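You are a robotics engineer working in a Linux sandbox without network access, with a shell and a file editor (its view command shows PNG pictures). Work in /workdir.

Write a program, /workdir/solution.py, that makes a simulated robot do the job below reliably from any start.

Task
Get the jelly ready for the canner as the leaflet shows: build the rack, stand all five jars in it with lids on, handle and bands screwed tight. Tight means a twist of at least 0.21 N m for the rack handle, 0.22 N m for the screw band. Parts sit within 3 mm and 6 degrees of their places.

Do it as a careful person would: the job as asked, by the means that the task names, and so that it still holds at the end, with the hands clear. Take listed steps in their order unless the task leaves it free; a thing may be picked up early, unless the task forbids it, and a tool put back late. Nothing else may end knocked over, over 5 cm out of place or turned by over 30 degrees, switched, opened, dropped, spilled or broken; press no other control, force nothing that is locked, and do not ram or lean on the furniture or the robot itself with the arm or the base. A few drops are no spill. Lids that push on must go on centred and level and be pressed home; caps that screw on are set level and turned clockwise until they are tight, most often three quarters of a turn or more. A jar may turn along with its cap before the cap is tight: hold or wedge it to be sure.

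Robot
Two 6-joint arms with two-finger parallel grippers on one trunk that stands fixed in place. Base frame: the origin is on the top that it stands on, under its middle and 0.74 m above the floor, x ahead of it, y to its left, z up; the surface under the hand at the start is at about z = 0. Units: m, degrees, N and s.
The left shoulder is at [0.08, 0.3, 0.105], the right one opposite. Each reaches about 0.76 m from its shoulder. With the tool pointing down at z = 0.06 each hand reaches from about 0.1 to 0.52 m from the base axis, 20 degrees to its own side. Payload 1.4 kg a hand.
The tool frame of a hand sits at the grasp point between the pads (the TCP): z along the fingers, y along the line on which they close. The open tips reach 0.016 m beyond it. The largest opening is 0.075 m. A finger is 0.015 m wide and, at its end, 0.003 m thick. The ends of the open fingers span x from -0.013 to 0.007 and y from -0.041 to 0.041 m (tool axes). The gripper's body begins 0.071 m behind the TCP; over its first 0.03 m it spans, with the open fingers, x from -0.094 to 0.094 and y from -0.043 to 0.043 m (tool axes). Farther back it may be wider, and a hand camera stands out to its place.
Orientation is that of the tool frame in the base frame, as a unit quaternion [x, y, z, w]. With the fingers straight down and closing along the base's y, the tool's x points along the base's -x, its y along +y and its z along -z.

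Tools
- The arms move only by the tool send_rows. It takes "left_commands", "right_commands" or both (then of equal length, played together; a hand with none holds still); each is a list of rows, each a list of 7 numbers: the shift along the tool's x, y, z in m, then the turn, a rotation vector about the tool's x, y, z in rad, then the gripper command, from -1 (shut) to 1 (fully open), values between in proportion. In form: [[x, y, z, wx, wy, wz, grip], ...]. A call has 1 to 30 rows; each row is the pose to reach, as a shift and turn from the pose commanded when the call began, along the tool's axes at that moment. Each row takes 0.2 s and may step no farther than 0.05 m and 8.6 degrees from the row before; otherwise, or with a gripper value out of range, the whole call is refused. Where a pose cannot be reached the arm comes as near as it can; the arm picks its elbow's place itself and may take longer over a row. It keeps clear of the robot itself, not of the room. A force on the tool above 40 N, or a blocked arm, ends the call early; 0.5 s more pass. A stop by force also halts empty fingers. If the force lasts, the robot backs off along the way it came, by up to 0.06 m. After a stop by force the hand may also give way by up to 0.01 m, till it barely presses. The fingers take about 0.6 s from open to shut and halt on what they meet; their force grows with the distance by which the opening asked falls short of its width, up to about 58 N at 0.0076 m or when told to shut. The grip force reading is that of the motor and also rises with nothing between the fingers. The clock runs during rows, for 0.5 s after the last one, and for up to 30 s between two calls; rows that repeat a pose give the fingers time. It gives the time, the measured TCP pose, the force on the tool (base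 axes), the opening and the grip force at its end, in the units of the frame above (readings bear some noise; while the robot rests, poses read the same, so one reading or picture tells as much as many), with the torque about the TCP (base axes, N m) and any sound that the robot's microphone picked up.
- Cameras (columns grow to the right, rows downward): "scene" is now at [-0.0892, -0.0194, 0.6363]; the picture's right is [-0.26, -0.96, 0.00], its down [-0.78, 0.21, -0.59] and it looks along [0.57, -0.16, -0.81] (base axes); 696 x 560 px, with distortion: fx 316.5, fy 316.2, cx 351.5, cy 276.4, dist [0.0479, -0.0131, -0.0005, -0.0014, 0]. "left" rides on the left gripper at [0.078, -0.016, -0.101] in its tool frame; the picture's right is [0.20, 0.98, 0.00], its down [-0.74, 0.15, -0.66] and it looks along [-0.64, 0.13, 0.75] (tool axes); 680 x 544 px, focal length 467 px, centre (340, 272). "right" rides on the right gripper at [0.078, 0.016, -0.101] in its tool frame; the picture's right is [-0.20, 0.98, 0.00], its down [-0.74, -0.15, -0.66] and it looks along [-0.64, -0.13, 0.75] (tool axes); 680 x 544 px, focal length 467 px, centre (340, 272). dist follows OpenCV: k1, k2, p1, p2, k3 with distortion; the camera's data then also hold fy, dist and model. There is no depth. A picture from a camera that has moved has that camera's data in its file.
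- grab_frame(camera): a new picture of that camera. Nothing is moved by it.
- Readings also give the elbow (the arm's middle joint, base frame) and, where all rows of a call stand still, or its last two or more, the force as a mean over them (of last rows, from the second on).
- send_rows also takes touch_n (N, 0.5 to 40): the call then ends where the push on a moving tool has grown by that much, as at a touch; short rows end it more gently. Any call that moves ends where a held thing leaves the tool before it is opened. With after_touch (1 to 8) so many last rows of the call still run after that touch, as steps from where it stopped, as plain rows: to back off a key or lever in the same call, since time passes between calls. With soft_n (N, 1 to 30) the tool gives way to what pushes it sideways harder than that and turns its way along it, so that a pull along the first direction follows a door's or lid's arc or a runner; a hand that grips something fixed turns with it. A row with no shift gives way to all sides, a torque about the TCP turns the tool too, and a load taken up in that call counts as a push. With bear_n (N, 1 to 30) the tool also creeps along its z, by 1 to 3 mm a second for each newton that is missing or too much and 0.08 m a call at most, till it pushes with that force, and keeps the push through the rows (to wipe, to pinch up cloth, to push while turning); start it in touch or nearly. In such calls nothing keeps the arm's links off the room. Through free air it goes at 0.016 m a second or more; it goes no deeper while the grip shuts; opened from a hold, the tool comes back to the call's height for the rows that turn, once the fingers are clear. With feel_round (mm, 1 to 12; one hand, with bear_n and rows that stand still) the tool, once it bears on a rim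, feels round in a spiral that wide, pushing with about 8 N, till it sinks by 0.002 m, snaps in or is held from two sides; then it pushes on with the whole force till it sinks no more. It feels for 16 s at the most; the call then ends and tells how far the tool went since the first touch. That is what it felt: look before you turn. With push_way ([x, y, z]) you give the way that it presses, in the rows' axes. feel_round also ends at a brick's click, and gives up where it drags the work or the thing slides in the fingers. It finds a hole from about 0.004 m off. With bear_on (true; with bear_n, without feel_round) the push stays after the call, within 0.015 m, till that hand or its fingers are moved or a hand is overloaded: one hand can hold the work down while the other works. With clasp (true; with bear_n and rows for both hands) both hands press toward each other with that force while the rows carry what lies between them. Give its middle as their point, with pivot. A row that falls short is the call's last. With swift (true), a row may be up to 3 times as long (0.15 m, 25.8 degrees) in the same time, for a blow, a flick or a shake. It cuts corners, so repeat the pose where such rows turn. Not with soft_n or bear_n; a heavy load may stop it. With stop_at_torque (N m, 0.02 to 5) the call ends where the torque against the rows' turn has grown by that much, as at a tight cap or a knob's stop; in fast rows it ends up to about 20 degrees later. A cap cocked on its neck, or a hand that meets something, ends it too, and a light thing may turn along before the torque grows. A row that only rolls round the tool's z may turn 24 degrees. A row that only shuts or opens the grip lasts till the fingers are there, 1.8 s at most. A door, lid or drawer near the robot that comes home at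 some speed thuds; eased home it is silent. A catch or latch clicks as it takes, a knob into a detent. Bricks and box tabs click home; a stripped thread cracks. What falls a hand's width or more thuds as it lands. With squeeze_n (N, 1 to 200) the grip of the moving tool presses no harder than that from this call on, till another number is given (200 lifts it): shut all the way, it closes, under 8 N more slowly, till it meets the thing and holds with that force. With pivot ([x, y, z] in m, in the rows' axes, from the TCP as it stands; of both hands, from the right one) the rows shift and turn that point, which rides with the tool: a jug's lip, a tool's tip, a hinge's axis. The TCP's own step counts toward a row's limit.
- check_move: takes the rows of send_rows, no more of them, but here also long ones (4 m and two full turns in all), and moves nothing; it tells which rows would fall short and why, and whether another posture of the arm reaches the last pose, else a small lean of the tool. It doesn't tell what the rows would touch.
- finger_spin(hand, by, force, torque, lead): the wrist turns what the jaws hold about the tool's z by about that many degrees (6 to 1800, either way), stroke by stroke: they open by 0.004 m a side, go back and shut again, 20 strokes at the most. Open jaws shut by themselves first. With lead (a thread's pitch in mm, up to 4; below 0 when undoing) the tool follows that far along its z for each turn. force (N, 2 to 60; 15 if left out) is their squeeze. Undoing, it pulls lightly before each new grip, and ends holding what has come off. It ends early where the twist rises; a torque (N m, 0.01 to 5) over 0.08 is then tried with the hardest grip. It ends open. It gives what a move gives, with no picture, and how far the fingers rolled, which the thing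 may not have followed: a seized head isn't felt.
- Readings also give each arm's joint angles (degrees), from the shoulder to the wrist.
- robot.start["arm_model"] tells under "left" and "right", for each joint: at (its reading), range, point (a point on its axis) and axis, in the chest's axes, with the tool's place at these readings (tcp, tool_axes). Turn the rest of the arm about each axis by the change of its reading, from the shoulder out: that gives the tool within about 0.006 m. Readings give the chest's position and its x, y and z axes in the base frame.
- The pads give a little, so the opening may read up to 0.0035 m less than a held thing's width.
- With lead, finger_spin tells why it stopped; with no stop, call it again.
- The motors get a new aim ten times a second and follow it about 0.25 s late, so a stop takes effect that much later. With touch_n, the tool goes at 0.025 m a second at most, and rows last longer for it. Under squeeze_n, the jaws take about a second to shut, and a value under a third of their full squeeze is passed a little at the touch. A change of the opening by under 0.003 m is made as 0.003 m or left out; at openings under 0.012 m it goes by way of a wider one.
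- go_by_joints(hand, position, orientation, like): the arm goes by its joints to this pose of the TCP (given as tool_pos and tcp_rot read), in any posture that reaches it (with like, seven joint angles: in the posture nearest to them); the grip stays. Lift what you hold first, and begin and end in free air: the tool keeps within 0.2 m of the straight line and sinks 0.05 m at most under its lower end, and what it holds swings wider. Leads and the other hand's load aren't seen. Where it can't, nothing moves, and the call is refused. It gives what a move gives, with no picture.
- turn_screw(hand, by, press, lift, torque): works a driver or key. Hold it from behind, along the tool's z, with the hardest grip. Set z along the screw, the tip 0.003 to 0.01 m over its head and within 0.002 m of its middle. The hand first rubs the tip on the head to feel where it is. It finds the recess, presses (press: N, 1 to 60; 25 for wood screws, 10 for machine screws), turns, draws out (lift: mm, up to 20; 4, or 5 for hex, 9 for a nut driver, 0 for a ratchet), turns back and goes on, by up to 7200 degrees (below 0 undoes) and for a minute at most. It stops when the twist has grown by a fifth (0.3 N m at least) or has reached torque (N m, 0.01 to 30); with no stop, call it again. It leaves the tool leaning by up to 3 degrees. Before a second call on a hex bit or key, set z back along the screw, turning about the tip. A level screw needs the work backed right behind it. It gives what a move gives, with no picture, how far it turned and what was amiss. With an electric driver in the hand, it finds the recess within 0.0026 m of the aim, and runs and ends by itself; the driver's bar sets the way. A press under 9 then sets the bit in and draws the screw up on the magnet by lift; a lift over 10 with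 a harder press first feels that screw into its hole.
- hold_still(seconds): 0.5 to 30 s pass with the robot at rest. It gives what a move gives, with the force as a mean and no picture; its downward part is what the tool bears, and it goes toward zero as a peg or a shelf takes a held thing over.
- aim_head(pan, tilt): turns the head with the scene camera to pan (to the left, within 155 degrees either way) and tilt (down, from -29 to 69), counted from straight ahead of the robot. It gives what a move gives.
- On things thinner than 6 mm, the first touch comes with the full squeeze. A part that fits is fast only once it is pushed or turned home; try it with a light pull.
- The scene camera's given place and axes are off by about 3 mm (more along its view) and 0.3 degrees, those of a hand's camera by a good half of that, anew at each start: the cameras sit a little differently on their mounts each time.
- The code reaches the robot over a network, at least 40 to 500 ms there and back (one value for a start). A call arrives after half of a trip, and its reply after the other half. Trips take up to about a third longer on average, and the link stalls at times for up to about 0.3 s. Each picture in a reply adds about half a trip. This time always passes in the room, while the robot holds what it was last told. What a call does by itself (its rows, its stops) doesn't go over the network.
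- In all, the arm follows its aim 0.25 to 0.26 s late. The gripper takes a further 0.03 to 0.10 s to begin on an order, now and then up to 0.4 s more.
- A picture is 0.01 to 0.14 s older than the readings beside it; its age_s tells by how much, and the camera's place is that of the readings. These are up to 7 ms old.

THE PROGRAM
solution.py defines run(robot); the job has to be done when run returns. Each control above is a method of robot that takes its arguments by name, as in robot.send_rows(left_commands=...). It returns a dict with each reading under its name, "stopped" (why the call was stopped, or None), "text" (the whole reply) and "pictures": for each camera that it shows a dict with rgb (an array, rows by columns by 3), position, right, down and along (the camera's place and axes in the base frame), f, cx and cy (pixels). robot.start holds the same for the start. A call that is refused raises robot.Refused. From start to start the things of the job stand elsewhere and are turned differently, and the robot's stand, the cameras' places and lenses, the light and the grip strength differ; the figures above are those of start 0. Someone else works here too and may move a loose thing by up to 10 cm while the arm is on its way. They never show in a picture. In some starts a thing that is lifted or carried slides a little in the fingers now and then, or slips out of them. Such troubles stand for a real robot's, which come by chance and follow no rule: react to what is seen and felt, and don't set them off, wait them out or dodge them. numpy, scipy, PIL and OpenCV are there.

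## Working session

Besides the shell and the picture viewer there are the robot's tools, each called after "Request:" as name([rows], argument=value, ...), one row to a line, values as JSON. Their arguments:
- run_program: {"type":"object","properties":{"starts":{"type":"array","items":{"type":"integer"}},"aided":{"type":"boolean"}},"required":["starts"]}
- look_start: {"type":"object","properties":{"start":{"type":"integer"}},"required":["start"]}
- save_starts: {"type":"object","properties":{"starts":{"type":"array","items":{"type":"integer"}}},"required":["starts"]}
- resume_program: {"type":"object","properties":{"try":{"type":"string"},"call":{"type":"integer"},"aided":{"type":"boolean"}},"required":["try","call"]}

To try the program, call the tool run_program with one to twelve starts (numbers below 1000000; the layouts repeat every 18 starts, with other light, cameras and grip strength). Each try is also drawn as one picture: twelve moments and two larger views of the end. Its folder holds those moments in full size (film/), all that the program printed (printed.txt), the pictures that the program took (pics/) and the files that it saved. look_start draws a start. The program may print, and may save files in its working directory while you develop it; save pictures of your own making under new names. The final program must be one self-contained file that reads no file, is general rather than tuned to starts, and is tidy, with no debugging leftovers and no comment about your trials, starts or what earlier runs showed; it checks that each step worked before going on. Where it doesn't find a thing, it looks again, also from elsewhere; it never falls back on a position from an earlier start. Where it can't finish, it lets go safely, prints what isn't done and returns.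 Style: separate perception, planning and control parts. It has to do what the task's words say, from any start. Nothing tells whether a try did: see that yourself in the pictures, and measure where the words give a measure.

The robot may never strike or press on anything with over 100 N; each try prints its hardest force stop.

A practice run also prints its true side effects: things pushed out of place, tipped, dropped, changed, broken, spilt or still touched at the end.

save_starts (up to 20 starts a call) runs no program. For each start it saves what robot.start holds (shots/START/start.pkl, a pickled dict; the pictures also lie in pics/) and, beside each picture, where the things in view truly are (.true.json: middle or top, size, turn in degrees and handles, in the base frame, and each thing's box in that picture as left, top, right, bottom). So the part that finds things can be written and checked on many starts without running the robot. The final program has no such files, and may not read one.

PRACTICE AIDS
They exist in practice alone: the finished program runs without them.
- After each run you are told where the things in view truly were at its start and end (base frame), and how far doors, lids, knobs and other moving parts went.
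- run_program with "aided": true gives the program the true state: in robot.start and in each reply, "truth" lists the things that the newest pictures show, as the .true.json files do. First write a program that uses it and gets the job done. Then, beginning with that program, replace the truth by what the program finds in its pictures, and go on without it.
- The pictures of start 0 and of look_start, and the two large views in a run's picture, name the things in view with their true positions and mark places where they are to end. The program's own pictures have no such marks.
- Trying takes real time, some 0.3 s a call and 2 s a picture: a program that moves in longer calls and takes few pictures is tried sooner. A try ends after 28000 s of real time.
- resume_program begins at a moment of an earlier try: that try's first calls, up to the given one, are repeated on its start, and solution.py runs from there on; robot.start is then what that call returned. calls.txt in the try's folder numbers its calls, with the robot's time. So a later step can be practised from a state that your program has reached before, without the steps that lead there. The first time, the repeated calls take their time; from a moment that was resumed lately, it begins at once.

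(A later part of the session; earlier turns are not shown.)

```bash
cd /workdir; cat dev/src/23_parts* dev/src/24_survey* dev/src/25_world*
```

```text
# ---------------------------------------------------------------------------
# The parts
# ---------------------------------------------------------------------------

LEANS = (-30, -20, -10, 0, 10, 20, 30, 40)
STEEP_LEANS = (-90, -75, -60, -52, -45, -38, 45, 52, 60, 75, 90)
CROSS_LEANS = (-120, -105, -90, -75, -60, 75, 90, 105, 120)


@dataclass(frozen=True)
class Grip:
    """A way to hold a part between the pads."""

    height: float           # of the gripped spot over the part's foot
    width: float
    depth: float = 0.008    # how far beyond the TCP that spot lies
    squeeze: float = 25
    leans: tuple = LEANS    # angles in degrees that the hand may make with the part's axis
    play: float = 0.016     # how much wider the fingers open to pass it

    @property
    def opening(self):
        return self.width + self.play


@dataclass(eq=False)
class Kind:
    """What is known of a sort of part. Heights count from its foot."""

    name: str
    shape: Turned
    hull: list              # cylinders (radius, from, to) that enclose it
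    marks: list             # spots (colour, point, size) by which it shows from afar
    least: tuple            # how well those marks and its outline have to show
    rests: list             # poses in which it may lie on a level top
    seat: float             # height of its foot in the finished rack
    entry: float            # height of its foot where it begins to go into that seat
    grips: list             # the first is the one by which it is put there
    count: int = 1
    folds: int = 36         # turns about its z that leave it the same
    weight: float = 0.1
    tilt: float = 0.45      # how far it may be tipped on its way
    seat_leans: tuple = (-30, 40)    # how far the hand may lean, in degrees, and still see it go in


def lying(middle, height, headings):
    """Poses on the side, with the point `middle` of the axis over the origin at that height."""
    return [pose(rot(UP * np.radians(angle)) @ rot((0, np.pi / 2, 0)), height * UP) @ pose(place=-middle * UP)
            for angle in headings]


RINGS = [0.0658 * heading(0.4 * np.pi * k) for k in range(5)]
STUD_TOP, PUCK_TOP, BAND_ON_JAR = 0.053, 0.017, 0.0513
JAR_BODY = [(0, 3.4), (23.2, 3.4), (23.2, 40.6), (17.45, 47.7)]
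JAR_RIMS = [(23.2, 3.4), (23.2, 40.6), (26, 2.2)]
JAR_WALLS = [[(23.2, 3.4), (23.2, 40.6)], [(26, 1), (26, 40.6)], [(23.2, 40.6), (17.45, 47.7)]]
LIDDED_JAR = Turned(JAR_BODY + [(17.45, 62), (22, 62), (22, 63.3), (0, 63.3)],
                    JAR_RIMS + [(22, 62), (22, 63.3), (8, 63.3)], JAR_WALLS)
GLASS = Turned(JAR_BODY + [(0, 47.7)], JAR_RIMS, JAR_WALLS)
PLATE = Turned([(0, 0), (30, 0), (30, 6), (0, 6)], [(104, 6)])

SPACER = Kind(
    'spacer', Turned([(4.35, 0), (10, 0), (10, 26), (4.35, 26)],
                     [(9.3, 26), (5.05, 26), (10, 0.75), (5.05, 0)], [[(10, 1), (10, 25)]]),
    hull=[(0.01, 0, 0.026)], marks=[('steel', z * UP, 0.005) for z in (0.007, 0.019)], least=(0.25, 0.45),
    rests=[pose()] + lying(0.013, 0.01, range(0, 180, 20)), seat=0.006, entry=STUD_TOP,
    grips=[Grip(0.019, 0.02, squeeze=20, leans=LEANS + STEEP_LEANS)])
DIVIDER = Kind(
    'divider', Wheel(([(4.6, 0), (13, 0), (13, 14), (4.6, 14)], [(12.3, 14), (4.6, 14)], [[(13, 3), (13, 13)]]),
                     [middle + 0.0019 * UP for middle in RINGS], 0.02945, 0.0016),
    hull=[(0.097, 0, 0.0035), (0.013, 0, 0.014)],
    marks=[('steel', middle + 0.0295 * out, 0.002) for middle in RINGS for out in ring(8)[0]], least=(0.025, 0.42),
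    rests=[pose(rot(UP * np.radians(angle))) for angle in range(0, 72, 4)], seat=0.032, entry=STUD_TOP, folds=5,
    grips=[Grip(0.009, 0.025, 0.0115, 40)], weight=0.5)
HANDLE = Kind(
    'handle', Turned([(0, 0), (8.15, 0), (8.15, 10), (4.95, 14), (4.95, 86.3), (11, 86.3), (15.8, 90.4),
                      (15.8, 107.6), (11, 111.7), (0, 111.7)], [(8.15, 0), (15.8, 90.4), (15.8, 107.6), (11, 111.7)],
                     [[(8.15, 0), (8.15, 10)], [(4.95, 14), (4.95, 86.3)], [(15.8, 90.4), (15.8, 107.6)]]),
    hull=[(0.008, 0, 0.086), (0.016, 0.086, 0.112)],
    marks=[('knob', 0.099 * UP, 0.008)] + [('steel', z * UP, 0.003) for z in np.arange(0.005, 0.08, 0.014)],
    least=(0.08, 0.52), rests=[pose()] + lying(0.099, 0.014, range(0, 360, 6)), seat=0.046, entry=STUD_TOP,
    grips=[Grip(0.099, 0.0316, 0.003, 40, (15,) + LEANS + STEEP_LEANS)]
    + [Grip(height, 0.01, 0.011, 40, CROSS_LEANS, 0.012) for height in (0.055, 0.03)],
    weight=0.5, seat_leans=(-60, 20))
JAR = Kind(
    'jar', Turned(JAR_BODY + [(17.45, 53.6), (0, 53.6)], JAR_RIMS + [(17.45, 53.6), (20.8, 61), (17.6, 61)], JAR_WALLS),
    hull=[(0.026, 0, 0.047), (0.022, 0.047, 0.062)], marks=[('jelly', 0.012 * UP, 0.012)] + [('red', z * UP, 0.012) for z in (0.005, 0.025, 0.05)],
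    least=(0.25, 0.25), rests=[pose()], seat=0.006, entry=0.036, count=5, grips=[Grip(0.055, 0.042)], weight=1.3, tilt=0.2)
LID = Kind(
    'lid', Turned([(0, 0), (22, 0), (22, 1.3), (0, 1.3)], [(22, 1.3), (22, 0), (8, 1.3)]),
    hull=[(0.022, 0, 0.002)], marks=[('steel', np.zeros(3), 0.012)], least=(0.3, 0.6),
    rests=[pose(place=0.011 * UP)], seat=0.068, entry=0.07, count=5,
    grips=[Grip(0.0005, 0.044, 0.0115, 8)])
BAND = Kind(
    'band', Turned([(22.4, 0), (24.6, 0), (24.5, 12.8), (23.85, 13.5), (17.1, 13.5), (17.1, 12.5), (22.4, 12.5)],
                   [(23.85, 13.5), (17.1, 13.5), (24.6, 0.1), (24.25, 2.35), (22.4, 0)], [[(24.55, 3), (24.55, 12)]]),
    hull=[(0.0246, 0, 0.0135)], marks=[('gold', 0.021 * out + 0.012 * UP, 0.004) for out in ring(10)[0]],
    least=(0.08, 0.45), rests=[pose()], seat=0.062, entry=0.0693, count=5,
    grips=[Grip(0.008, 0.0495, 0.009)])
SEALED_JAR = replace(
    JAR, shape=Turned(JAR_BODY + [(17.45, 51.3), (24.6, 51.3), (24.5, 64.1), (23.85, 64.8), (0, 64.8)],
                      JAR_RIMS + [(23.85, 64.8), (17.1, 64.8), (24.6, 51.4), (24.25, 53.65)],
                      JAR_WALLS + [[(24.55, 54.3), (24.55, 63.3)]]),
    hull=[(0.026, 0, 0.065)], grips=[Grip(BAND_ON_JAR + 0.008, 0.0495, 0.009, 60)], weight=1.4, tilt=0.45)
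GLASS_GRIP = Grip(0.016, 0.052, 0.004, 60, play=0.023)
KINDS = (SPACER, DIVIDER, HANDLE, JAR, LID, BAND)    # in the leaflet's order


def hull_points(kind, frame):
    return apply(frame, np.vstack([ring(int(8 + 500 * radius))[0] * radius + z * UP for radius, low, high in kind.hull
                                   for z in np.linspace(low, high, int((high - low) / 0.012) + 2)]))


@dataclass(eq=False)
class Part:
    kind: Kind
    frame: np.ndarray
    sure: bool = False    # seen from close by, or set down by a hand

    @property
    def middle(self):
        return apply(self.frame, self.kind.hull[-1][2] / 2 * UP)

    @property
    def upright(self):
        return abs(self.frame[2, 2]) > 0.7

    def columns(self):
        """The room that it takes, as columns for a map of heights."""
        slope = np.hypot(*self.frame[:2, 2])
        ends = [(apply(self.frame, [low * UP, high * UP]), radius) for radius, low, high in self.kind.hull]
        return [(axis, radius, axis[:, 2].max() + radius * slope) for axis, radius in ends]


# ---------------------------------------------------------------------------
# Perception: the table as the head camera shows it
# ---------------------------------------------------------------------------

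# Log ratios of red and of blue to green, counted from those of the table's wood.
COLOURS = {'wood': (0.02, 0), 'mat': (-0.51, 0.16), 'steel': (-0.29, 0.36), 'jelly': (0.18, 0.3),
           'knob': (0.72, 0.28), 'gold': (-0.14, -0.25), 'cloth': (-0.8, 0.45)}
MAT_TOP = 0.008
MAT_CORNERS = np.array([(-0.15, -0.136, 0), (0.15, -0.136, 0), (0.15, 0.136, 0), (-0.15, 0.136, 0)])
LEAFLET_CORNERS = np.array([(0.13, 0.209, 0.22), (0, 0.209, 0.003), (0, -0.209, 0.003), (0.13, -0.209, 0.22)])
MAT = Lines((MAT_CORNERS[k - 1], MAT_CORNERS[k], 40) for k in range(4))
LEAFLET = Lines((LEAFLET_CORNERS[k], LEAFLET_CORNERS[k + 1], 40) for k in range(3))
LEVEL = np.array([0.01, 0.01, 1e-4, 1e-4, 1e-4, 0.04])    # spread of a thing that can only slide and turn


class Overview:
    """A picture from the head, redrawn as plans of the table: one for each colour and height."""

    CELL = 0.0025
    GRID = np.stack(np.meshgrid(np.arange(-0.04, 0.72, CELL), np.arange(-0.85, 0.85, CELL), [0.0], indexing='ij'),
                    -1)[:, :, 0]

    def __init__(self, view):
        self.view = view
        tones = np.log(cv2.GaussianBlur(view.rgb.astype(np.float32), (0, 0), 0.6) + 4)
        chroma = tones[..., [0, 2]] - tones[..., 1:2]
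        pixels = view.project(self.GRID[:240:4, 140:-140:4])
        table = sample(chroma, pixels)[view.shows(pixels)]
        wood = table[(table[:, 0] > 0.15) & (table[:, 1] < -0.15)]
        chroma -= np.median(wood, 0) if len(wood) > 20 else (0.3, -0.42)
        likeness = np.array([np.exp(-np.sum((chroma - c) ** 2, -1) / 0.03) for c in COLOURS.values()], np.float32)
        self.shares = dict(zip(COLOURS, likeness / (likeness.sum(0) + 1e-3)))
        self.shares['red'] = self.shares['jelly'] + self.shares['knob']
        self.pixels = cache(lambda height: view.project(self.GRID + height * UP))

    def plan(self, colour, height, unseen=0.0):
        """How much of a colour shows at each spot of that height."""
        pixels = self.pixels(round(height, 3))
        return np.where(self.view.shows(pixels), sample(self.shares[colour], pixels), np.float32(unseen))

    def patch(self, colour, height, length, width, ahead=0.0):
        """A colour's mean share in a rectangle round each spot, or round a spot that lies farther ahead."""
        mean = cv2.blur(self.plan(colour, height, unseen=0.4), (round(width / self.CELL), round(length / self.CELL)))
        return np.roll(mean, -round(ahead / self.CELL), 0)

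    def peaks(self, score, apart, count):
        """The cells of the highest scores that are not too near each other."""
        size = 2 * round(apart / self.CELL) + 1
        cells = np.argwhere((score == cv2.dilate(score, np.ones((size, size), np.uint8))) & (score > 0.01))
        return [tuple(cell) for cell in cells[np.argsort(-score[tuple(cells.T)])[:count]]]

    def best_fits(self, shape, score, height, count):
        fits = [fit_outline(self.view, shape, [pose(place=self.GRID[cell] + height * UP)], LEVEL, 0.01)
                for cell in self.peaks(score, 0.08, count)]
        return [frame for frame, fit in sorted(fits, key=lambda found: -found[1]) if fit > 0.35]

    def find_mats(self):
        score = self.patch('mat', MAT_TOP, 0.3, 0.27) - self.patch('mat', MAT_TOP, 0.34, 0.31)
        return self.best_fits(MAT, score * (score > 0.06), MAT_TOP, 2)

    def find_leaflet(self):
        score = (self.patch('steel', 0.017, 0.02, 0.42, 0.01) - self.patch('steel', 0, 0.02, 0.42, -0.01)
                 - 0.6 * self.patch('steel', 0.017, 0.02, 0.48, 0.01))
        score[-20:] = 0
        return self.best_fits(LEAFLET, score, 0, 1)

    def find_plate(self):
        score = self.patch('steel', PLATE_TOP, 0.17, 0.17) - 1.3 * self.patch('steel', PLATE_TOP, 0.27, 0.27)
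        return self.best_fits(PLATE, score, 0, 3)[:1]

    def candidates(self, kind, zone, count):
        """Poses within the zone at which a kind's marks show best, each with how well they do."""
        @cache
        def contrast(colour, height, size):
            plan = self.plan(colour, height)
            near, far = (cv2.GaussianBlur(plan, (0, 0), sigma / self.CELL) for sigma in (0.7 * size, 2.5 * size))
            return near - 1.2 * far

        def score(rest):
            by_colour = {}
            for colour, point, size in kind.marks:
                x, y, z = apply(rest, point)
                by_colour.setdefault(colour, []).append(np.roll(
                    contrast(colour, round(z + MAT_TOP / 2, 3), size), (-round(x / self.CELL), -round(y / self.CELL)), (0, 1)))
            means = np.maximum([np.mean(plans, 0) for plans in by_colour.values()], 0)
            return means.prod(0) ** (1 / len(means)) * zone

        scores = np.array([score(rest) for rest in kind.rests])
        best = scores.max(0)
        return [(shifted(kind.rests[scores[:, row, column].argmax()], self.GRID[row, column]), best[row, column])
                for row, column in self.peaks(best, 0.03, count)]


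def hide_robot(view, arms):
    """Masks the mast, the arms and the plates that they stand on."""
    view.hide(tube_points((0, 0, -0.02), (0, 0, 0.06), 0.06))
    view.hide(tube_points((0, 0, 0), (-0.12, 0, 0.45), 0.028))
    for arm in arms:
        view.hide(BASES[arm.side] + box_points((-0.04, -0.105, 0), (0.04, 0.105, 0.01), 1))
        for link, points in zip(link_frames(arm.side, arm.q), (COLUMN, UPPER_ARM, FOREARM, WRIST)):
            view.hide(apply(link, points))
        view.hide(apply(arm.tool, hand_points(arm.side, FULL_OPENING)))


# ---------------------------------------------------------------------------
# Perception: what is known of the table
# ---------------------------------------------------------------------------

class World:
    """The furniture, the rack with what has been put into it, and the loose parts."""

    def __init__(self):
        self.mats, self.leaflet, self.rack = [], None, None
        self.cloth, self.pucks, self.loose, self.ghosts = [], [], [], []
        self.placed = {}    # the poses, in the rack's frame, of parts by their kind and place
        self.tight = set()
        self.lifted = None    # the place whose sealed jar is out of the rack

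    def seat(self, kind, place):
        """Where a part belongs, in the rack's frame. Lids and bands belong on their jar, wherever that stands."""
        if kind in (LID, BAND):
            spot = self.placed[JAR, place][:3, 3]
        else:
            spot = apply(self.placed[DIVIDER, 0], RINGS[place]) if kind.count > 1 else np.zeros(3)
        return pose(place=spot * (1, 1, 0) + kind.seat * UP)

    def open_places(self, kind):
        """The places that lack a part of this kind and are ready for it."""
        below = KINDS[KINDS.index(kind) - 1]
        ready = {SPACER: [0], JAR: range(5) if (HANDLE, 0) in self.tight else []}.get(
            kind, [place for placed, place in self.placed if placed is below])
        return [place for place in ready if (kind, place) not in self.placed and place != self.lifted]

    def wanted(self, kind):
        return kind.count - sum(placed is kind for placed, _ in self.placed)

    def missing(self, kind):
        return self.wanted(kind) > sum(part.kind is kind for part in self.loose)

    def undone(self):
        parts = [f'{self.wanted(kind)} of {kind.count} {kind.name}s not in the rack' for kind in KINDS if self.wanted(kind)]
        return (parts + [f'a {kind.name} not tight' for kind, place in self.placed
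                         if kind in (HANDLE, BAND) and (kind, place) not in self.tight]
                + ['a jar not back in its ring'] * (self.lifted is not None))

    def take(self, part):
        if part in self.loose:
            self.loose.remove(part)
            if part.kind is LID and all(distance(part.middle, puck) > 0.03 for puck in self.pucks):
                self.pucks.append(part.frame[:3, 3])

    def lift(self, place):
        self.lifted = place

    def put(self, kind, place):
        if kind is SEALED_JAR:
            self.lifted = None
        for each in (JAR, LID, BAND) if kind is SEALED_JAR else (kind,):
            self.placed[each, place] = self.seat(each, place)

    def lose(self, part):
        """Notes that a part is not where it seemed to be."""
        if part in self.loose:
            self.loose.remove(part)
            self.ghosts.append(part)

    def doubt(self, kind):
        """Gives up the loose parts of a kind, so that others are looked for."""
        for part in [part for part in self.loose if part.kind is kind]:
            self.lose(part)

    def racked(self, skip=None):
        """The parts in the rack, but for a jar that is out of it and those in the place to be skipped."""
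        return [Part(kind, self.rack @ frame) for (kind, place), frame in self.placed.items()
                if kind.count == 1 or place not in (skip, self.lifted)]

    def inside_mat(self, point):
        """How far a point lies inside the edge of a mat; below 0 outside them."""
        return max(np.min(MAT_CORNERS[2, :2] - np.abs(apply(inverse(mat), point)[:2])) for mat in self.mats)

    def ground(self, point, radius=0.0):
        """The height of what a thing of this radius stands on."""
        return MAT_TOP * (self.inside_mat(point) > -radius)

    def beside_mats(self):
        """The strips outside the mats, which hold baskets and trays, with their heights."""
        strips = []
        for mat, sign in zip(sorted(self.mats, key=lambda mat: mat[1, 3]), (-1, 1)):
            corners = mat[:3, 3] + [(x, sign * y, 0) for x, y in ((-0.15, 0.174), (0.17, 0.174), (0.17, 0.4), (-0.15, 0.4))]
            full = any(abs(outline[:, 1].mean() - corners[:, 1].mean()) < 0.15 for outline in self.cloth)
            strips.append((corners, 0.012 * full, 0.085 if full else 0.055))
        return strips

    def columns(self, without=None, skip=None):
        """All that an arm has to keep clear of, each as a ground outline, a radius round it and a height."""
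        columns = [(np.zeros(3), 0.06, 0.05), (np.zeros(3), 0.035, 0.7), (self.rack[:3, 3], PLATE_RADIUS, PLATE_TOP),
                   (self.rack[:3, 3], 0.004, STUD_TOP), *self.beside_mats()]
        for base in BASES.values():
            columns += [(base, 0.052, 0.14), (base + MAT_CORNERS * (0.25, 0.75, 0), 0, 0.008)]
        for part in np.linspace(0, 1, 24):
            edge = apply(self.leaflet, LEAFLET_CORNERS[1:3] + 1.5 * part * (LEAFLET_CORNERS[0] - LEAFLET_CORNERS[1]))
            columns.append((edge, 0.005, edge[0, 2] + 0.01))
        columns += [(apply(mat, MAT_CORNERS), 0, MAT_TOP) for mat in self.mats]
        columns += [(outline, 0, 0.105) for outline in self.cloth] + [(puck, 0.012, PUCK_TOP) for puck in self.pucks]
        parts = [part for part in self.loose + self.racked(skip) if without not in (part, part.kind)]
        return columns + [column for part in parts for column in part.columns()]

    def find_furniture(self, view):
        """Finds the mats, the leaflet and the rack plate. Returns whether all are known."""
        overview = Overview(view)
        if len(mats := overview.find_mats()) == 2:
            self.mats = mats
            cloth = cv2.morphologyEx((overview.plan('cloth', 0.08) > 0.7).view(np.uint8), cv2.MORPH_OPEN, np.ones((7, 7)))
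            outlines = cv2.findContours(cloth * self.zone(0.34), cv2.RETR_EXTERNAL, cv2.CHAIN_APPROX_SIMPLE)[0]
            self.cloth = [Overview.GRID[tuple(cv2.convexHull(outline)[:, 0].T[::-1])] for outline in outlines]
        self.leaflet = next(iter(overview.find_leaflet()), self.leaflet)
        self.rack = next(iter(overview.find_plate()), self.rack)
        return len(self.mats) == 2 and self.leaflet is not None and self.rack is not None

    def zone(self, beyond):
        """The cells of an overview that lie at most so far to the side of the mats' middles."""
        sides = [mat[1, 3] for mat in self.mats]
        x, y = Overview.GRID[..., 0], Overview.GRID[..., 1]
        return (y > min(sides) - beyond) & (y < max(sides) + beyond) & (x < self.mats[0][0, 3] + 0.33)

    def open_zone(self):
        """The cells of an overview where a loose part may lie."""
        zone = self.zone(0.24).view(np.uint8)
        behind_leaflet = apply(self.leaflet, np.vstack([LEAFLET_CORNERS[1:3], LEAFLET_CORNERS[[3, 0]] * (2, 1.3, 0)]))
        for corners in [behind_leaflet] + [corners + MAT_CORNERS * (0.2, 0, 0) + (0.03, 0, 0) for corners, _, _ in self.beside_mats()]:
            cells = (corners - Overview.GRID[0, 0])[:, 1::-1] / Overview.CELL
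            cv2.fillConvexPoly(zone, cells.round().astype(np.int32), 0)
        return zone

    def update(self, view):
        """Checks the loose parts against a picture and adds missing ones."""
        overview, zone = Overview(view), self.open_zone()
        for part in self.racked():
            view.hide(hull_points(part.kind, part.frame), 2)
        for kind in (JAR, BAND, HANDLE, DIVIDER, LID, SPACER):
            if kind is DIVIDER:
                view.hide(apply(self.rack, ring(20)[0] * PLATE_RADIUS + PLATE_TOP * UP), 1)
                view.hide(apply(self.leaflet, LEAFLET_CORNERS + np.outer((0.04, 0.008, -0.008, -0.04), (0, 1, 0))), 1)
            if self.wanted(kind):
                self.update_kind(overview, zone, kind, self.wanted(kind))
            for part in self.loose:
                if part.kind is kind:
                    view.hide(hull_points(kind, part.frame), 2)

    def update_kind(self, overview, zone, kind, wanted):
        view = overview.view
        spots = [(Part(kind, shifted(frame, self.ground(frame[:3, 3]) * UP)), colour)
                 for frame, colour in overview.candidates(kind, zone, wanted + 4) if colour > kind.least[0]]
        known = [part for part in self.loose if part.kind is kind]
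        kept = [part for part in known if part.sure or any(distance(part.middle, spot.middle) < 0.02 for spot, _ in spots)
                or view.shows(view.project(hull_points(kind, part.frame))).mean() < 0.8]
        spots = [(spot, colour) for spot, colour in spots
                 if all(distance(spot.middle, ghost.middle) > 0.015 for ghost in self.ghosts if ghost.kind is kind)]
        found = []
        for spot, colour in spots if len(kept) < wanted else ():
            guesses = attitudes(view, self, spot) if kind is SPACER else [spot.frame]
            fits = [fit_outline(view, kind.shape, [guess], (0.008, 0.008, 0.003, 0.06, 0.06, 0.1), 0.012) for guess in guesses]
            spot.frame, fit = fits[0] if fits[0][1] > max(fit for _, fit in fits) - 0.11 else max(fits, key=itemgetter(1))
            if fit > kind.least[1]:
                if spot.upright and kind is not HANDLE:
                    height = kind.rests[0][2, 3] + self.ground(spot.middle, 0.8 * min(kind.hull[0][0], 0.03))
                    spot.frame = pose(rot(UP * bearing(spot.frame[:3, 0])), view.on_level(view.project(spot.frame[:3, 3]), height))
                found.append((fit * colour, spot))
        for _, spot in sorted(found, key=lambda entry: -entry[0]):
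            if len(kept) < wanted and all(distance(spot.middle, other.middle) > 0.03 for other in kept):
                kept.append(spot)
        unseen = [part for part in known if part not in kept][:wanted - len(kept)]
        self.loose = [part for part in self.loose if part.kind is not kind] + kept + unseen
```

```bash
cd /workdir; cat dev/src/26_close* dev/src/30_room*
```

```text
# ---------------------------------------------------------------------------
# Perception: close looks with a hand's camera
# ---------------------------------------------------------------------------

GOOD_FIT = 0.42
RACK_ON_PLATE = pose(rot(UP * 0.1 * np.pi), -PLATE_TOP * UP)    # the leaflet has a ring between two spokes of holes
STANDING = np.array([0.003, 0.003, 0.002, 0.012, 0.012, 0.02])


def levelled(frame, height=None):
    """The frame stood upright, at its own height or the one given."""
    up = frame[:3, 2] * np.sign(frame[2, 2])
    place = frame[:3, 3] if height is None else frame[:3, 3] * (1, 1, 0) + height * UP
    return pose(rot(np.cross(up, UP)) @ frame[:3, :3], place)


def hide_part(view, part):
    """Masks a part, unless it is mostly air."""
    for radius, low, high in part.kind.hull if part.kind is not DIVIDER else part.kind.hull[1:]:
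        view.hide(apply(part.frame, np.vstack([ring(20)[0] * radius + z * UP for z in (low, high)])))


def hide_nearer(view, parts, point):
    for part in parts:
        if distance(part.middle, view.eye) < distance(point, view.eye) - 0.02:
            hide_part(view, part)


def attitudes(view, world, spacer):
    """The spacer standing and lying every way, on the same line of sight. From afar these look alike."""
    poses = []
    for rest in SPACER.rests:
        axis = rest[:3, 2] * (1 if rest[:3, 2] @ spacer.frame[:3, 2] >= 0 else -1)
        turn = Rotation.align_vectors([axis], [spacer.frame[:3, 2]])[0].as_matrix() @ spacer.frame[:3, :3]
        middle = view.on_level(view.project(spacer.middle), Part(SPACER, rest).middle[2] + world.ground(spacer.middle))
        poses.append(pose(turn, middle - 0.013 * axis))
    return poses


def resting_poses(view, world, part):
    """How a part that is about there may rest. A jar or a band may stand aslant over a mat's edge."""
    radius, point = part.kind.hull[0][0], part.frame[:3, 3]
    if part.kind is SPACER:
        return [part.frame] + attitudes(view, world, part)
    if not part.upright or part.kind not in (JAR, BAND) or abs(world.inside_mat(point)) > radius + 0.012:
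        return [part.frame]
    inward = unit([world.inside_mat(point + 0.001 * axis) - world.inside_mat(point) for axis in np.eye(3)])
    turn = levelled(part.frame)[:3, :3]
    return [part.frame] + [pose(rot(slope * np.cross(inward, UP)) @ turn, point * (1, 1, 0) + height * UP)
                           for slope, height in ((0, 0), (0, MAT_TOP), (0.17, 0.004), (0.28, 0.0065))]


def locate(view, world, part, search):
    """The pose of a part that lies within `search` of where it is thought to, or None."""
    hide_nearer(view, [other for other in world.loose + world.racked() if other is not part], part.middle)
    frame, fit = fit_outline(view, part.kind.shape, resting_poses(view, world, part),
                             (search / 2, search / 2, 0.003, 0.04, 0.04, 0.15), search)
    note('locate', part.kind.name, fit=fit, at=frame, moved=gap(part.frame, frame), truth=(part.kind, frame))  #dev
    if fit < GOOD_FIT:
        return None
    return levelled(frame) if abs(frame[2, 2]) > 0.998 else frame


def locate_in_hand(view, tool, cargo, grip):
    """The cargo's pose in tool axes, or None. Between flat pads it can slide and swivel."""
    pads = apply(cargo.frame, grip.height * UP)
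    for angles, search, enough in (((0, -0.08, 0.08), 0.005, 0.6), ((-0.18, 0.18, -0.3, 0.3, 0), 0.012, GOOD_FIT)):
        guesses = [tool @ pose(rot((0, angle, 0)), pads) @ shifted(cargo.frame, -pads) for angle in angles]
        frame, fit = fit_outline(view, cargo.kind.shape, guesses, (0.6 * search, 0.001, 0.6 * search, 0.03, 0.08, 0.03),
                                 search, tool[:3, :3])
        note('in hand', cargo.kind.name, fit=fit, moved=gap(cargo.frame, inverse(tool) @ frame))  #dev
        if fit > enough * (0.6 if cargo.kind is DIVIDER else 1):
            return inverse(tool) @ frame
    return None


def locate_rack(view, world):
    """The rack's pose by the holes in its plate, else by the outlines of its parts, or None."""
    if sighting := sight_plate(view, world.rack[:3, 3]):
        rack = view.frame @ sighting[0] @ RACK_ON_PLATE
        rack = rack @ pose(rot(UP * 0.4 * np.pi * np.round(bearing((inverse(rack) @ world.rack)[:3, 0]) / (0.4 * np.pi))))
        note('plate', n=sighting[1], moved=gap(world.rack, rack))  #dev
    else:
        parts = [(part.kind.shape, inverse(world.rack) @ part.frame) for part in world.racked()]
        rack, fit = fit_outline(view, Group([(PLATE, pose())] + parts), [world.rack], STANDING, 0.008)
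        note('rack', fit=fit, moved=gap(world.rack, rack))  #dev
        if fit < 0.7 * GOOD_FIT:
            return None
    world.rack = levelled(rack, 0)
    return rack


def locate_racked(view, world, shape, frame, place):
    """The pose of something that stands about there in a place of the rack, or None."""
    hide_nearer(view, world.racked(place), frame[:3, 3])
    found, fit = fit_outline(view, shape, [frame], STANDING, 0.007)
    note('racked', fit=fit, moved=gap(frame, found))  #dev
    return found if fit > GOOD_FIT else None


def locate_seat(view, world, kind, place):
    """The pose that a part is to take in the rack, as this picture shows it, or None."""
    if kind not in (LID, BAND):
        rack = locate_rack(view, world)
        return None if rack is None else rack @ world.seat(kind, place)
    jar = locate_racked(view, world, JAR.shape if kind is LID else LIDDED_JAR, world.rack @ world.placed[JAR, place], place)
    return None if jar is None else jar @ pose(place=(kind.seat - JAR.seat) * UP)


def measure_seated(view, world, kind, place):
    """How far a part in the rack is off its place, as a shift and a turn, or None. Notes how it stands."""
    under = locate_rack(view, world)
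    if kind in (LID, BAND):
        under = locate_racked(view, world, GLASS, world.rack @ world.placed[JAR, place], place)
        under = None if under is None else under @ inverse(world.placed[JAR, place])
    if under is None:
        return None
    shape = SEALED_JAR.shape if kind is JAR and (BAND, place) in world.placed else kind.shape
    if (found := locate_racked(view, world, shape, under @ world.placed[kind, place], place)) is None:
        return None
    found = inverse(under) @ found
    off = gap(world.seat(kind, place), found)
    world.placed[kind, place] = levelled(found, kind.seat)
    return off


def jar_follows(view, stood, carried):
    """Whether the glass shows where a lifted band would have it, rather than where it stood."""
    fits = [fit_outline(view, GLASS, [frame], STANDING * (1, 1, 0.4, 1, 1, 1), 0.003)[1] for frame in (stood, carried)]
    note('follows', fits=np.array(fits))  #dev
    return fits[1] > fits[0] - 0.05


def locate_carried(view, carrier, frame):
    """The pose of the sealed jar that another hand holds about there, or None."""
    for finger in finger_slices(carrier.width):
        view.hide(apply(carrier.tool, finger[:3].reshape(-1, 3)), 6)
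    found, fit = fit_outline(view, SEALED_JAR.shape, [frame], (0.004, 0.004, 0.004, 0.02, 0.02, 0.02), 0.012)
    note('carried', fit=fit, moved=gap(frame, found))  #dev
    return found if fit > GOOD_FIT else None


# ---------------------------------------------------------------------------
# Planning: free space and routes through it
# ---------------------------------------------------------------------------

def box_points(low, high, step=0.009):
    """Points on the faces of a box."""
    ticks = [np.linspace(a, b, int(abs(b - a) / step) + 2) for a, b in zip(low, high)]
    points = np.stack(np.meshgrid(*ticks), -1).reshape(-1, 3)
    return points[np.any((points == low) | (points == high), axis=1)]


def tube_points(a, b, radius, step=0.02):
    """Points on the wall of a tube from a to b."""
    middles, ways = along_line(a, b, int(np.linalg.norm(np.subtract(b, a)) / step) + 2)
    across = np.linalg.svd(ways[:1])[2][1:]
    return (middles[:, None] + radius * ring(10)[0][:, :2] @ across).reshape(-1, 3)


@cache
def hand_points(side, width):
    """Points on the hand's skin, in tool axes."""
    pieces = [box_points(PALM.min(0), PALM.max(0), 0.012),
              apply(camera_mount(side), box_points((-0.0115, -0.0115, -0.023), (0.0115, 0.0115, 0))),
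              tube_points((0.08, 0, -0.11), (-0.02, 0, -0.114), 0.007, 0.012),
              tube_points((-0.044, 0, -0.086), (-0.044, 0, -0.2), 0.031), tube_points((-0.08, 0, -0.086), (-0.08, 0, -0.11), 0.018)]
    for z in np.linspace(0.0155, -0.066, 16):
        low, high, thick = (np.interp(-z, -FINGER_LEVELS[:, 0], FINGER_LEVELS[:, k]) for k in (1, 2, 3))
        for y in (width / 2, width / 2 + thick):
            line = np.linspace((low, y, z), (high, y, z), int((high - low) / 0.008) + 2)
            pieces += [line, line * (1, -1, 1)]
    return np.vstack(pieces)


COLUMN = tube_points((0, 0, 0), (0, 0, 0.14), 0.055)
UPPER_ARM = tube_points((0.02, 0, 0.09), (0.02, 0, 0.39), 0.05)
FOREARM = np.vstack([tube_points((0.06, 0, 0.425), (0.28, 0, 0.429), 0.04),
                     tube_points((0.02, -0.05, 0.369), (0.02, 0.05, 0.369), 0.05)])
WRIST = np.vstack([tube_points((0.24, 0, 0.355), (0.37, 0, 0.355), 0.034),
                   tube_points((0.265, -0.045, 0.429), (0.265, 0.045, 0.429), 0.036)])


CHANCE = np.random.default_rng(0)
REACH_MARKS = np.array([(0, 0, 0.02), (0.1, 0, -0.1), (-0.1, 0.05, -0.06), (-0.1, -0.05, -0.06)])


def travel(a, b):
    """How far the hand's outermost corners move from one pose to another."""
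    return np.linalg.norm(apply(a, REACH_MARKS) - apply(b, REACH_MARKS), axis=1).max()


def backed(tool, back, up=0.0):
    return shifted(tool, up * UP - back * tool[:3, 2])


class Room:
    """The height of whatever stands on each spot of the table, with everything grown by several margins."""

    MARGINS = (0.014, 0.008, 0.003, 0.0)
    CELL = 0.002
    CORNER = np.array([-0.5, -0.9])
    SHAPE = np.array([900, 650])

    def __init__(self, columns, bodies=None):
        """A column is a ground outline, a radius round that and a height. Bodies are points on the other arm."""
        self.bodies = None if bodies is None else cKDTree(bodies)
        self.tops = np.empty((len(self.MARGINS), *self.SHAPE), np.float32)
        for top, margin in zip(self.tops, self.MARGINS):
            top[:] = 0.3 * margin
            for outline, radius, height in sorted(columns, key=lambda column: column[2]):
                cells = np.round((np.reshape(outline, (-1, 3))[:, :2] - self.CORNER) / self.CELL * 8).astype(np.int32)
                level = height + margin * (1 if height > 0.02 else 0.3)
                cv2.fillConvexPoly(top, cells, level, shift=3)
                cv2.polylines(top, [cells[np.r_[:len(cells), 0]]], False, level,
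                              max(1, round(2 * (radius + margin) / self.CELL)), shift=3)

    def cells(self, points):
        cells = ((points[..., :2] - self.CORNER) / self.CELL + 0.5).astype(int)
        return np.clip(cells[..., 1], 0, self.SHAPE[0] - 1), np.clip(cells[..., 0], 0, self.SHAPE[1] - 1)

    def crowding(self, points):
        """How many of the margins these points break."""
        rows, columns = self.cells(points)
        broken = int(np.sum(np.any(points[:, 2] <= self.tops[:, rows, columns], axis=1)))
        if self.bodies is not None and broken < len(self.MARGINS):
            nearest = self.bodies.query(points[::2], distance_upper_bound=0.03)[0].min()
            broken = max(broken, int(np.sum(nearest < np.add(self.MARGINS, 0.008))))
        return broken


class Mover:
    """An arm with a certain opening and cargo (a part in tool axes), for asking where it may be."""

    def __init__(self, model, width, cargo=None):
        self.model, self.side, self.cargo = model, model.side, cargo
        self.points = hand_points(self.side, round(width, 3))
        if cargo:
            self.points = np.vstack([self.points, hull_points(cargo.kind, cargo.frame)])

    def body(self, tool, q):
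        links = link_frames(self.side, q)
        return np.vstack([apply(tool, self.points), apply(links[2], FOREARM), apply(links[3], WRIST)])

    def crowding(self, tool, room, margin=0.03):
        """How many of the room's margins the arm breaks in this pose, and its joints; infinitely many out of reach."""
        q = self.model.joints(tool, margin)
        return np.inf if q is None else room.crowding(self.body(tool, q)), q

    def polar(self, tool):
        """A pose as its bearing from the arm's base and the same pose swung to bearing zero."""
        swing = bearing(tool[:3, 3] - BASES[self.side])
        return swing, pose(rot((0, 0, -swing))) @ shifted(tool, -BASES[self.side])

    def unfold(self, swing, tool):
        return pose(rot((0, 0, swing)), BASES[self.side]) @ tool

    def sweep(self, a, b, room, allowed):
        """Joints along the arc from one pose to another, or None where it is more crowded than allowed."""
        (swing_a, flat_a), (swing_b, flat_b) = self.polar(a), self.polar(b)
        length = max(travel(flat_a, flat_b), abs(swing_b - swing_a) * (0.05 + max(flat_a[0, 3], flat_b[0, 3])))
        parts = np.linspace(0, 1, int(length / 0.01) + 2)
        path = [solve_joints(self.side, a)] + [None] * (len(parts) - 1)
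        for k in sorted(range(1, len(parts)), key=lambda k: -(k & -k)):
            tool = self.unfold(swing_a + (swing_b - swing_a) * parts[k], blend(flat_a, flat_b, parts[k]))
            crowding, path[k] = self.crowding(tool, room, -0.01)
            if crowding and crowding > allowed(tool):
                return None
        return path if np.abs(np.diff(path, axis=0)).max() < 0.3 else None

    def waypoints(self, start, goal):
        """Poses to pass through: near either end, aside, drawn in or raised. Tipped outward, a hand reaches higher."""
        (swing_a, flat_a), (swing_b, flat_b) = self.polar(start), self.polar(goal)
        turns, most = [flat_a[:3, :3], flat_b[:3, :3]], self.cargo.kind.tilt if self.cargo else 0.4
        if self.cargo:
            turns += [rot((0, 0, np.pi / 2 - bearing(turn[:, 1]))) @ turn for turn in turns]
            turns += [rot((0, -most, 0)) @ turn for turn in turns[:3]]
        else:
            turns += [tool_pose(0, 0, lean)[:3, :3] for lean in (0.1, 0.5)]
        poses = []
        for swing, flat in ((swing_a, flat_a), (swing_b, flat_b)):
            poses += [self.unfold(swing, pose(turn, (r, 0, z))) for turn in turns
                      for r in (flat[0, 3], flat[0, 3] - 0.05, 0.2, 0.3) for z in (0.08, 0.11, 0.14, 0.17, 0.21)]
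            poses += [self.unfold(swing + aside, pose(rot((0, -tilt, 0)) @ flat[:3, :3], flat[:3, 3] + (out, 0, up)))
                      for aside in (-0.35, -0.15, 0, 0.15, 0.35) for tilt in (0, most) for out in (0, 0.025)
                      for up in (0.015, 0.05)]
        return ([backed(end, back, up) for end in (start, goal) for back in (0, 0.03) for up in (0.015, 0.035, 0.06, 0.09)]
                + [shifted(tool, CHANCE.uniform(-0.01, 0.01, 3)) for tool in poses])

    def route(self, start, goal, room):
        """The shortest free way by a few waypoints, as a list of legs of joints, or None."""
        ends = [(end, min(self.crowding(end, room, -0.1)[0], 3)) for end in (start, goal)]
        for usual in (0, 1, 2, 2):
            def allowed(tool):
                return max([usual] + [crowding - int(travel(tool, end) / 0.03) for end, crowding in ends])

            if (direct := self.sweep(start, goal, room, allowed)) is not None:
                return [direct]
            nodes = [tool for tool in self.waypoints(start, goal) if self.crowding(tool, room)[0] <= allowed(tool)]
            if legs := self.link([goal, start] + nodes, room, allowed):
                return [leg[::-1] for leg in legs[::-1]]
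            if legs := self.link([start, goal] + nodes, room, allowed):
                return legs
        return None

    def link(self, nodes, room, allowed):
        """Searches for a chain of free legs from the first node to the second."""
        marks = np.array([apply(node, REACH_MARKS) for node in nodes])
        lengths = np.linalg.norm(marks[:, None] - marks, axis=3).max(2) + 0.04
        legs, queue = {0: []}, [(lengths[0, k] + 1.3 * lengths[k, 1], lengths[0, k], 0, k) for k in range(2, len(nodes))]
        heapq.heapify(queue)
        tries = 900
        while queue and tries:
            _, length, a, b = heapq.heappop(queue)
            if b in legs:
                continue
            tries -= 1
            if (leg := self.sweep(nodes[a], nodes[b], room, allowed)) is None:
                continue
            legs[b] = legs[a] + [leg]
            if b == 1:
                return legs[b]
            for k in set(range(len(nodes))) - set(legs):
                total = length + lengths[b, k]
                heapq.heappush(queue, (total + 1.3 * lengths[k, 1] * (k != 1) - (k == 1), total, b, k))
        return None
```

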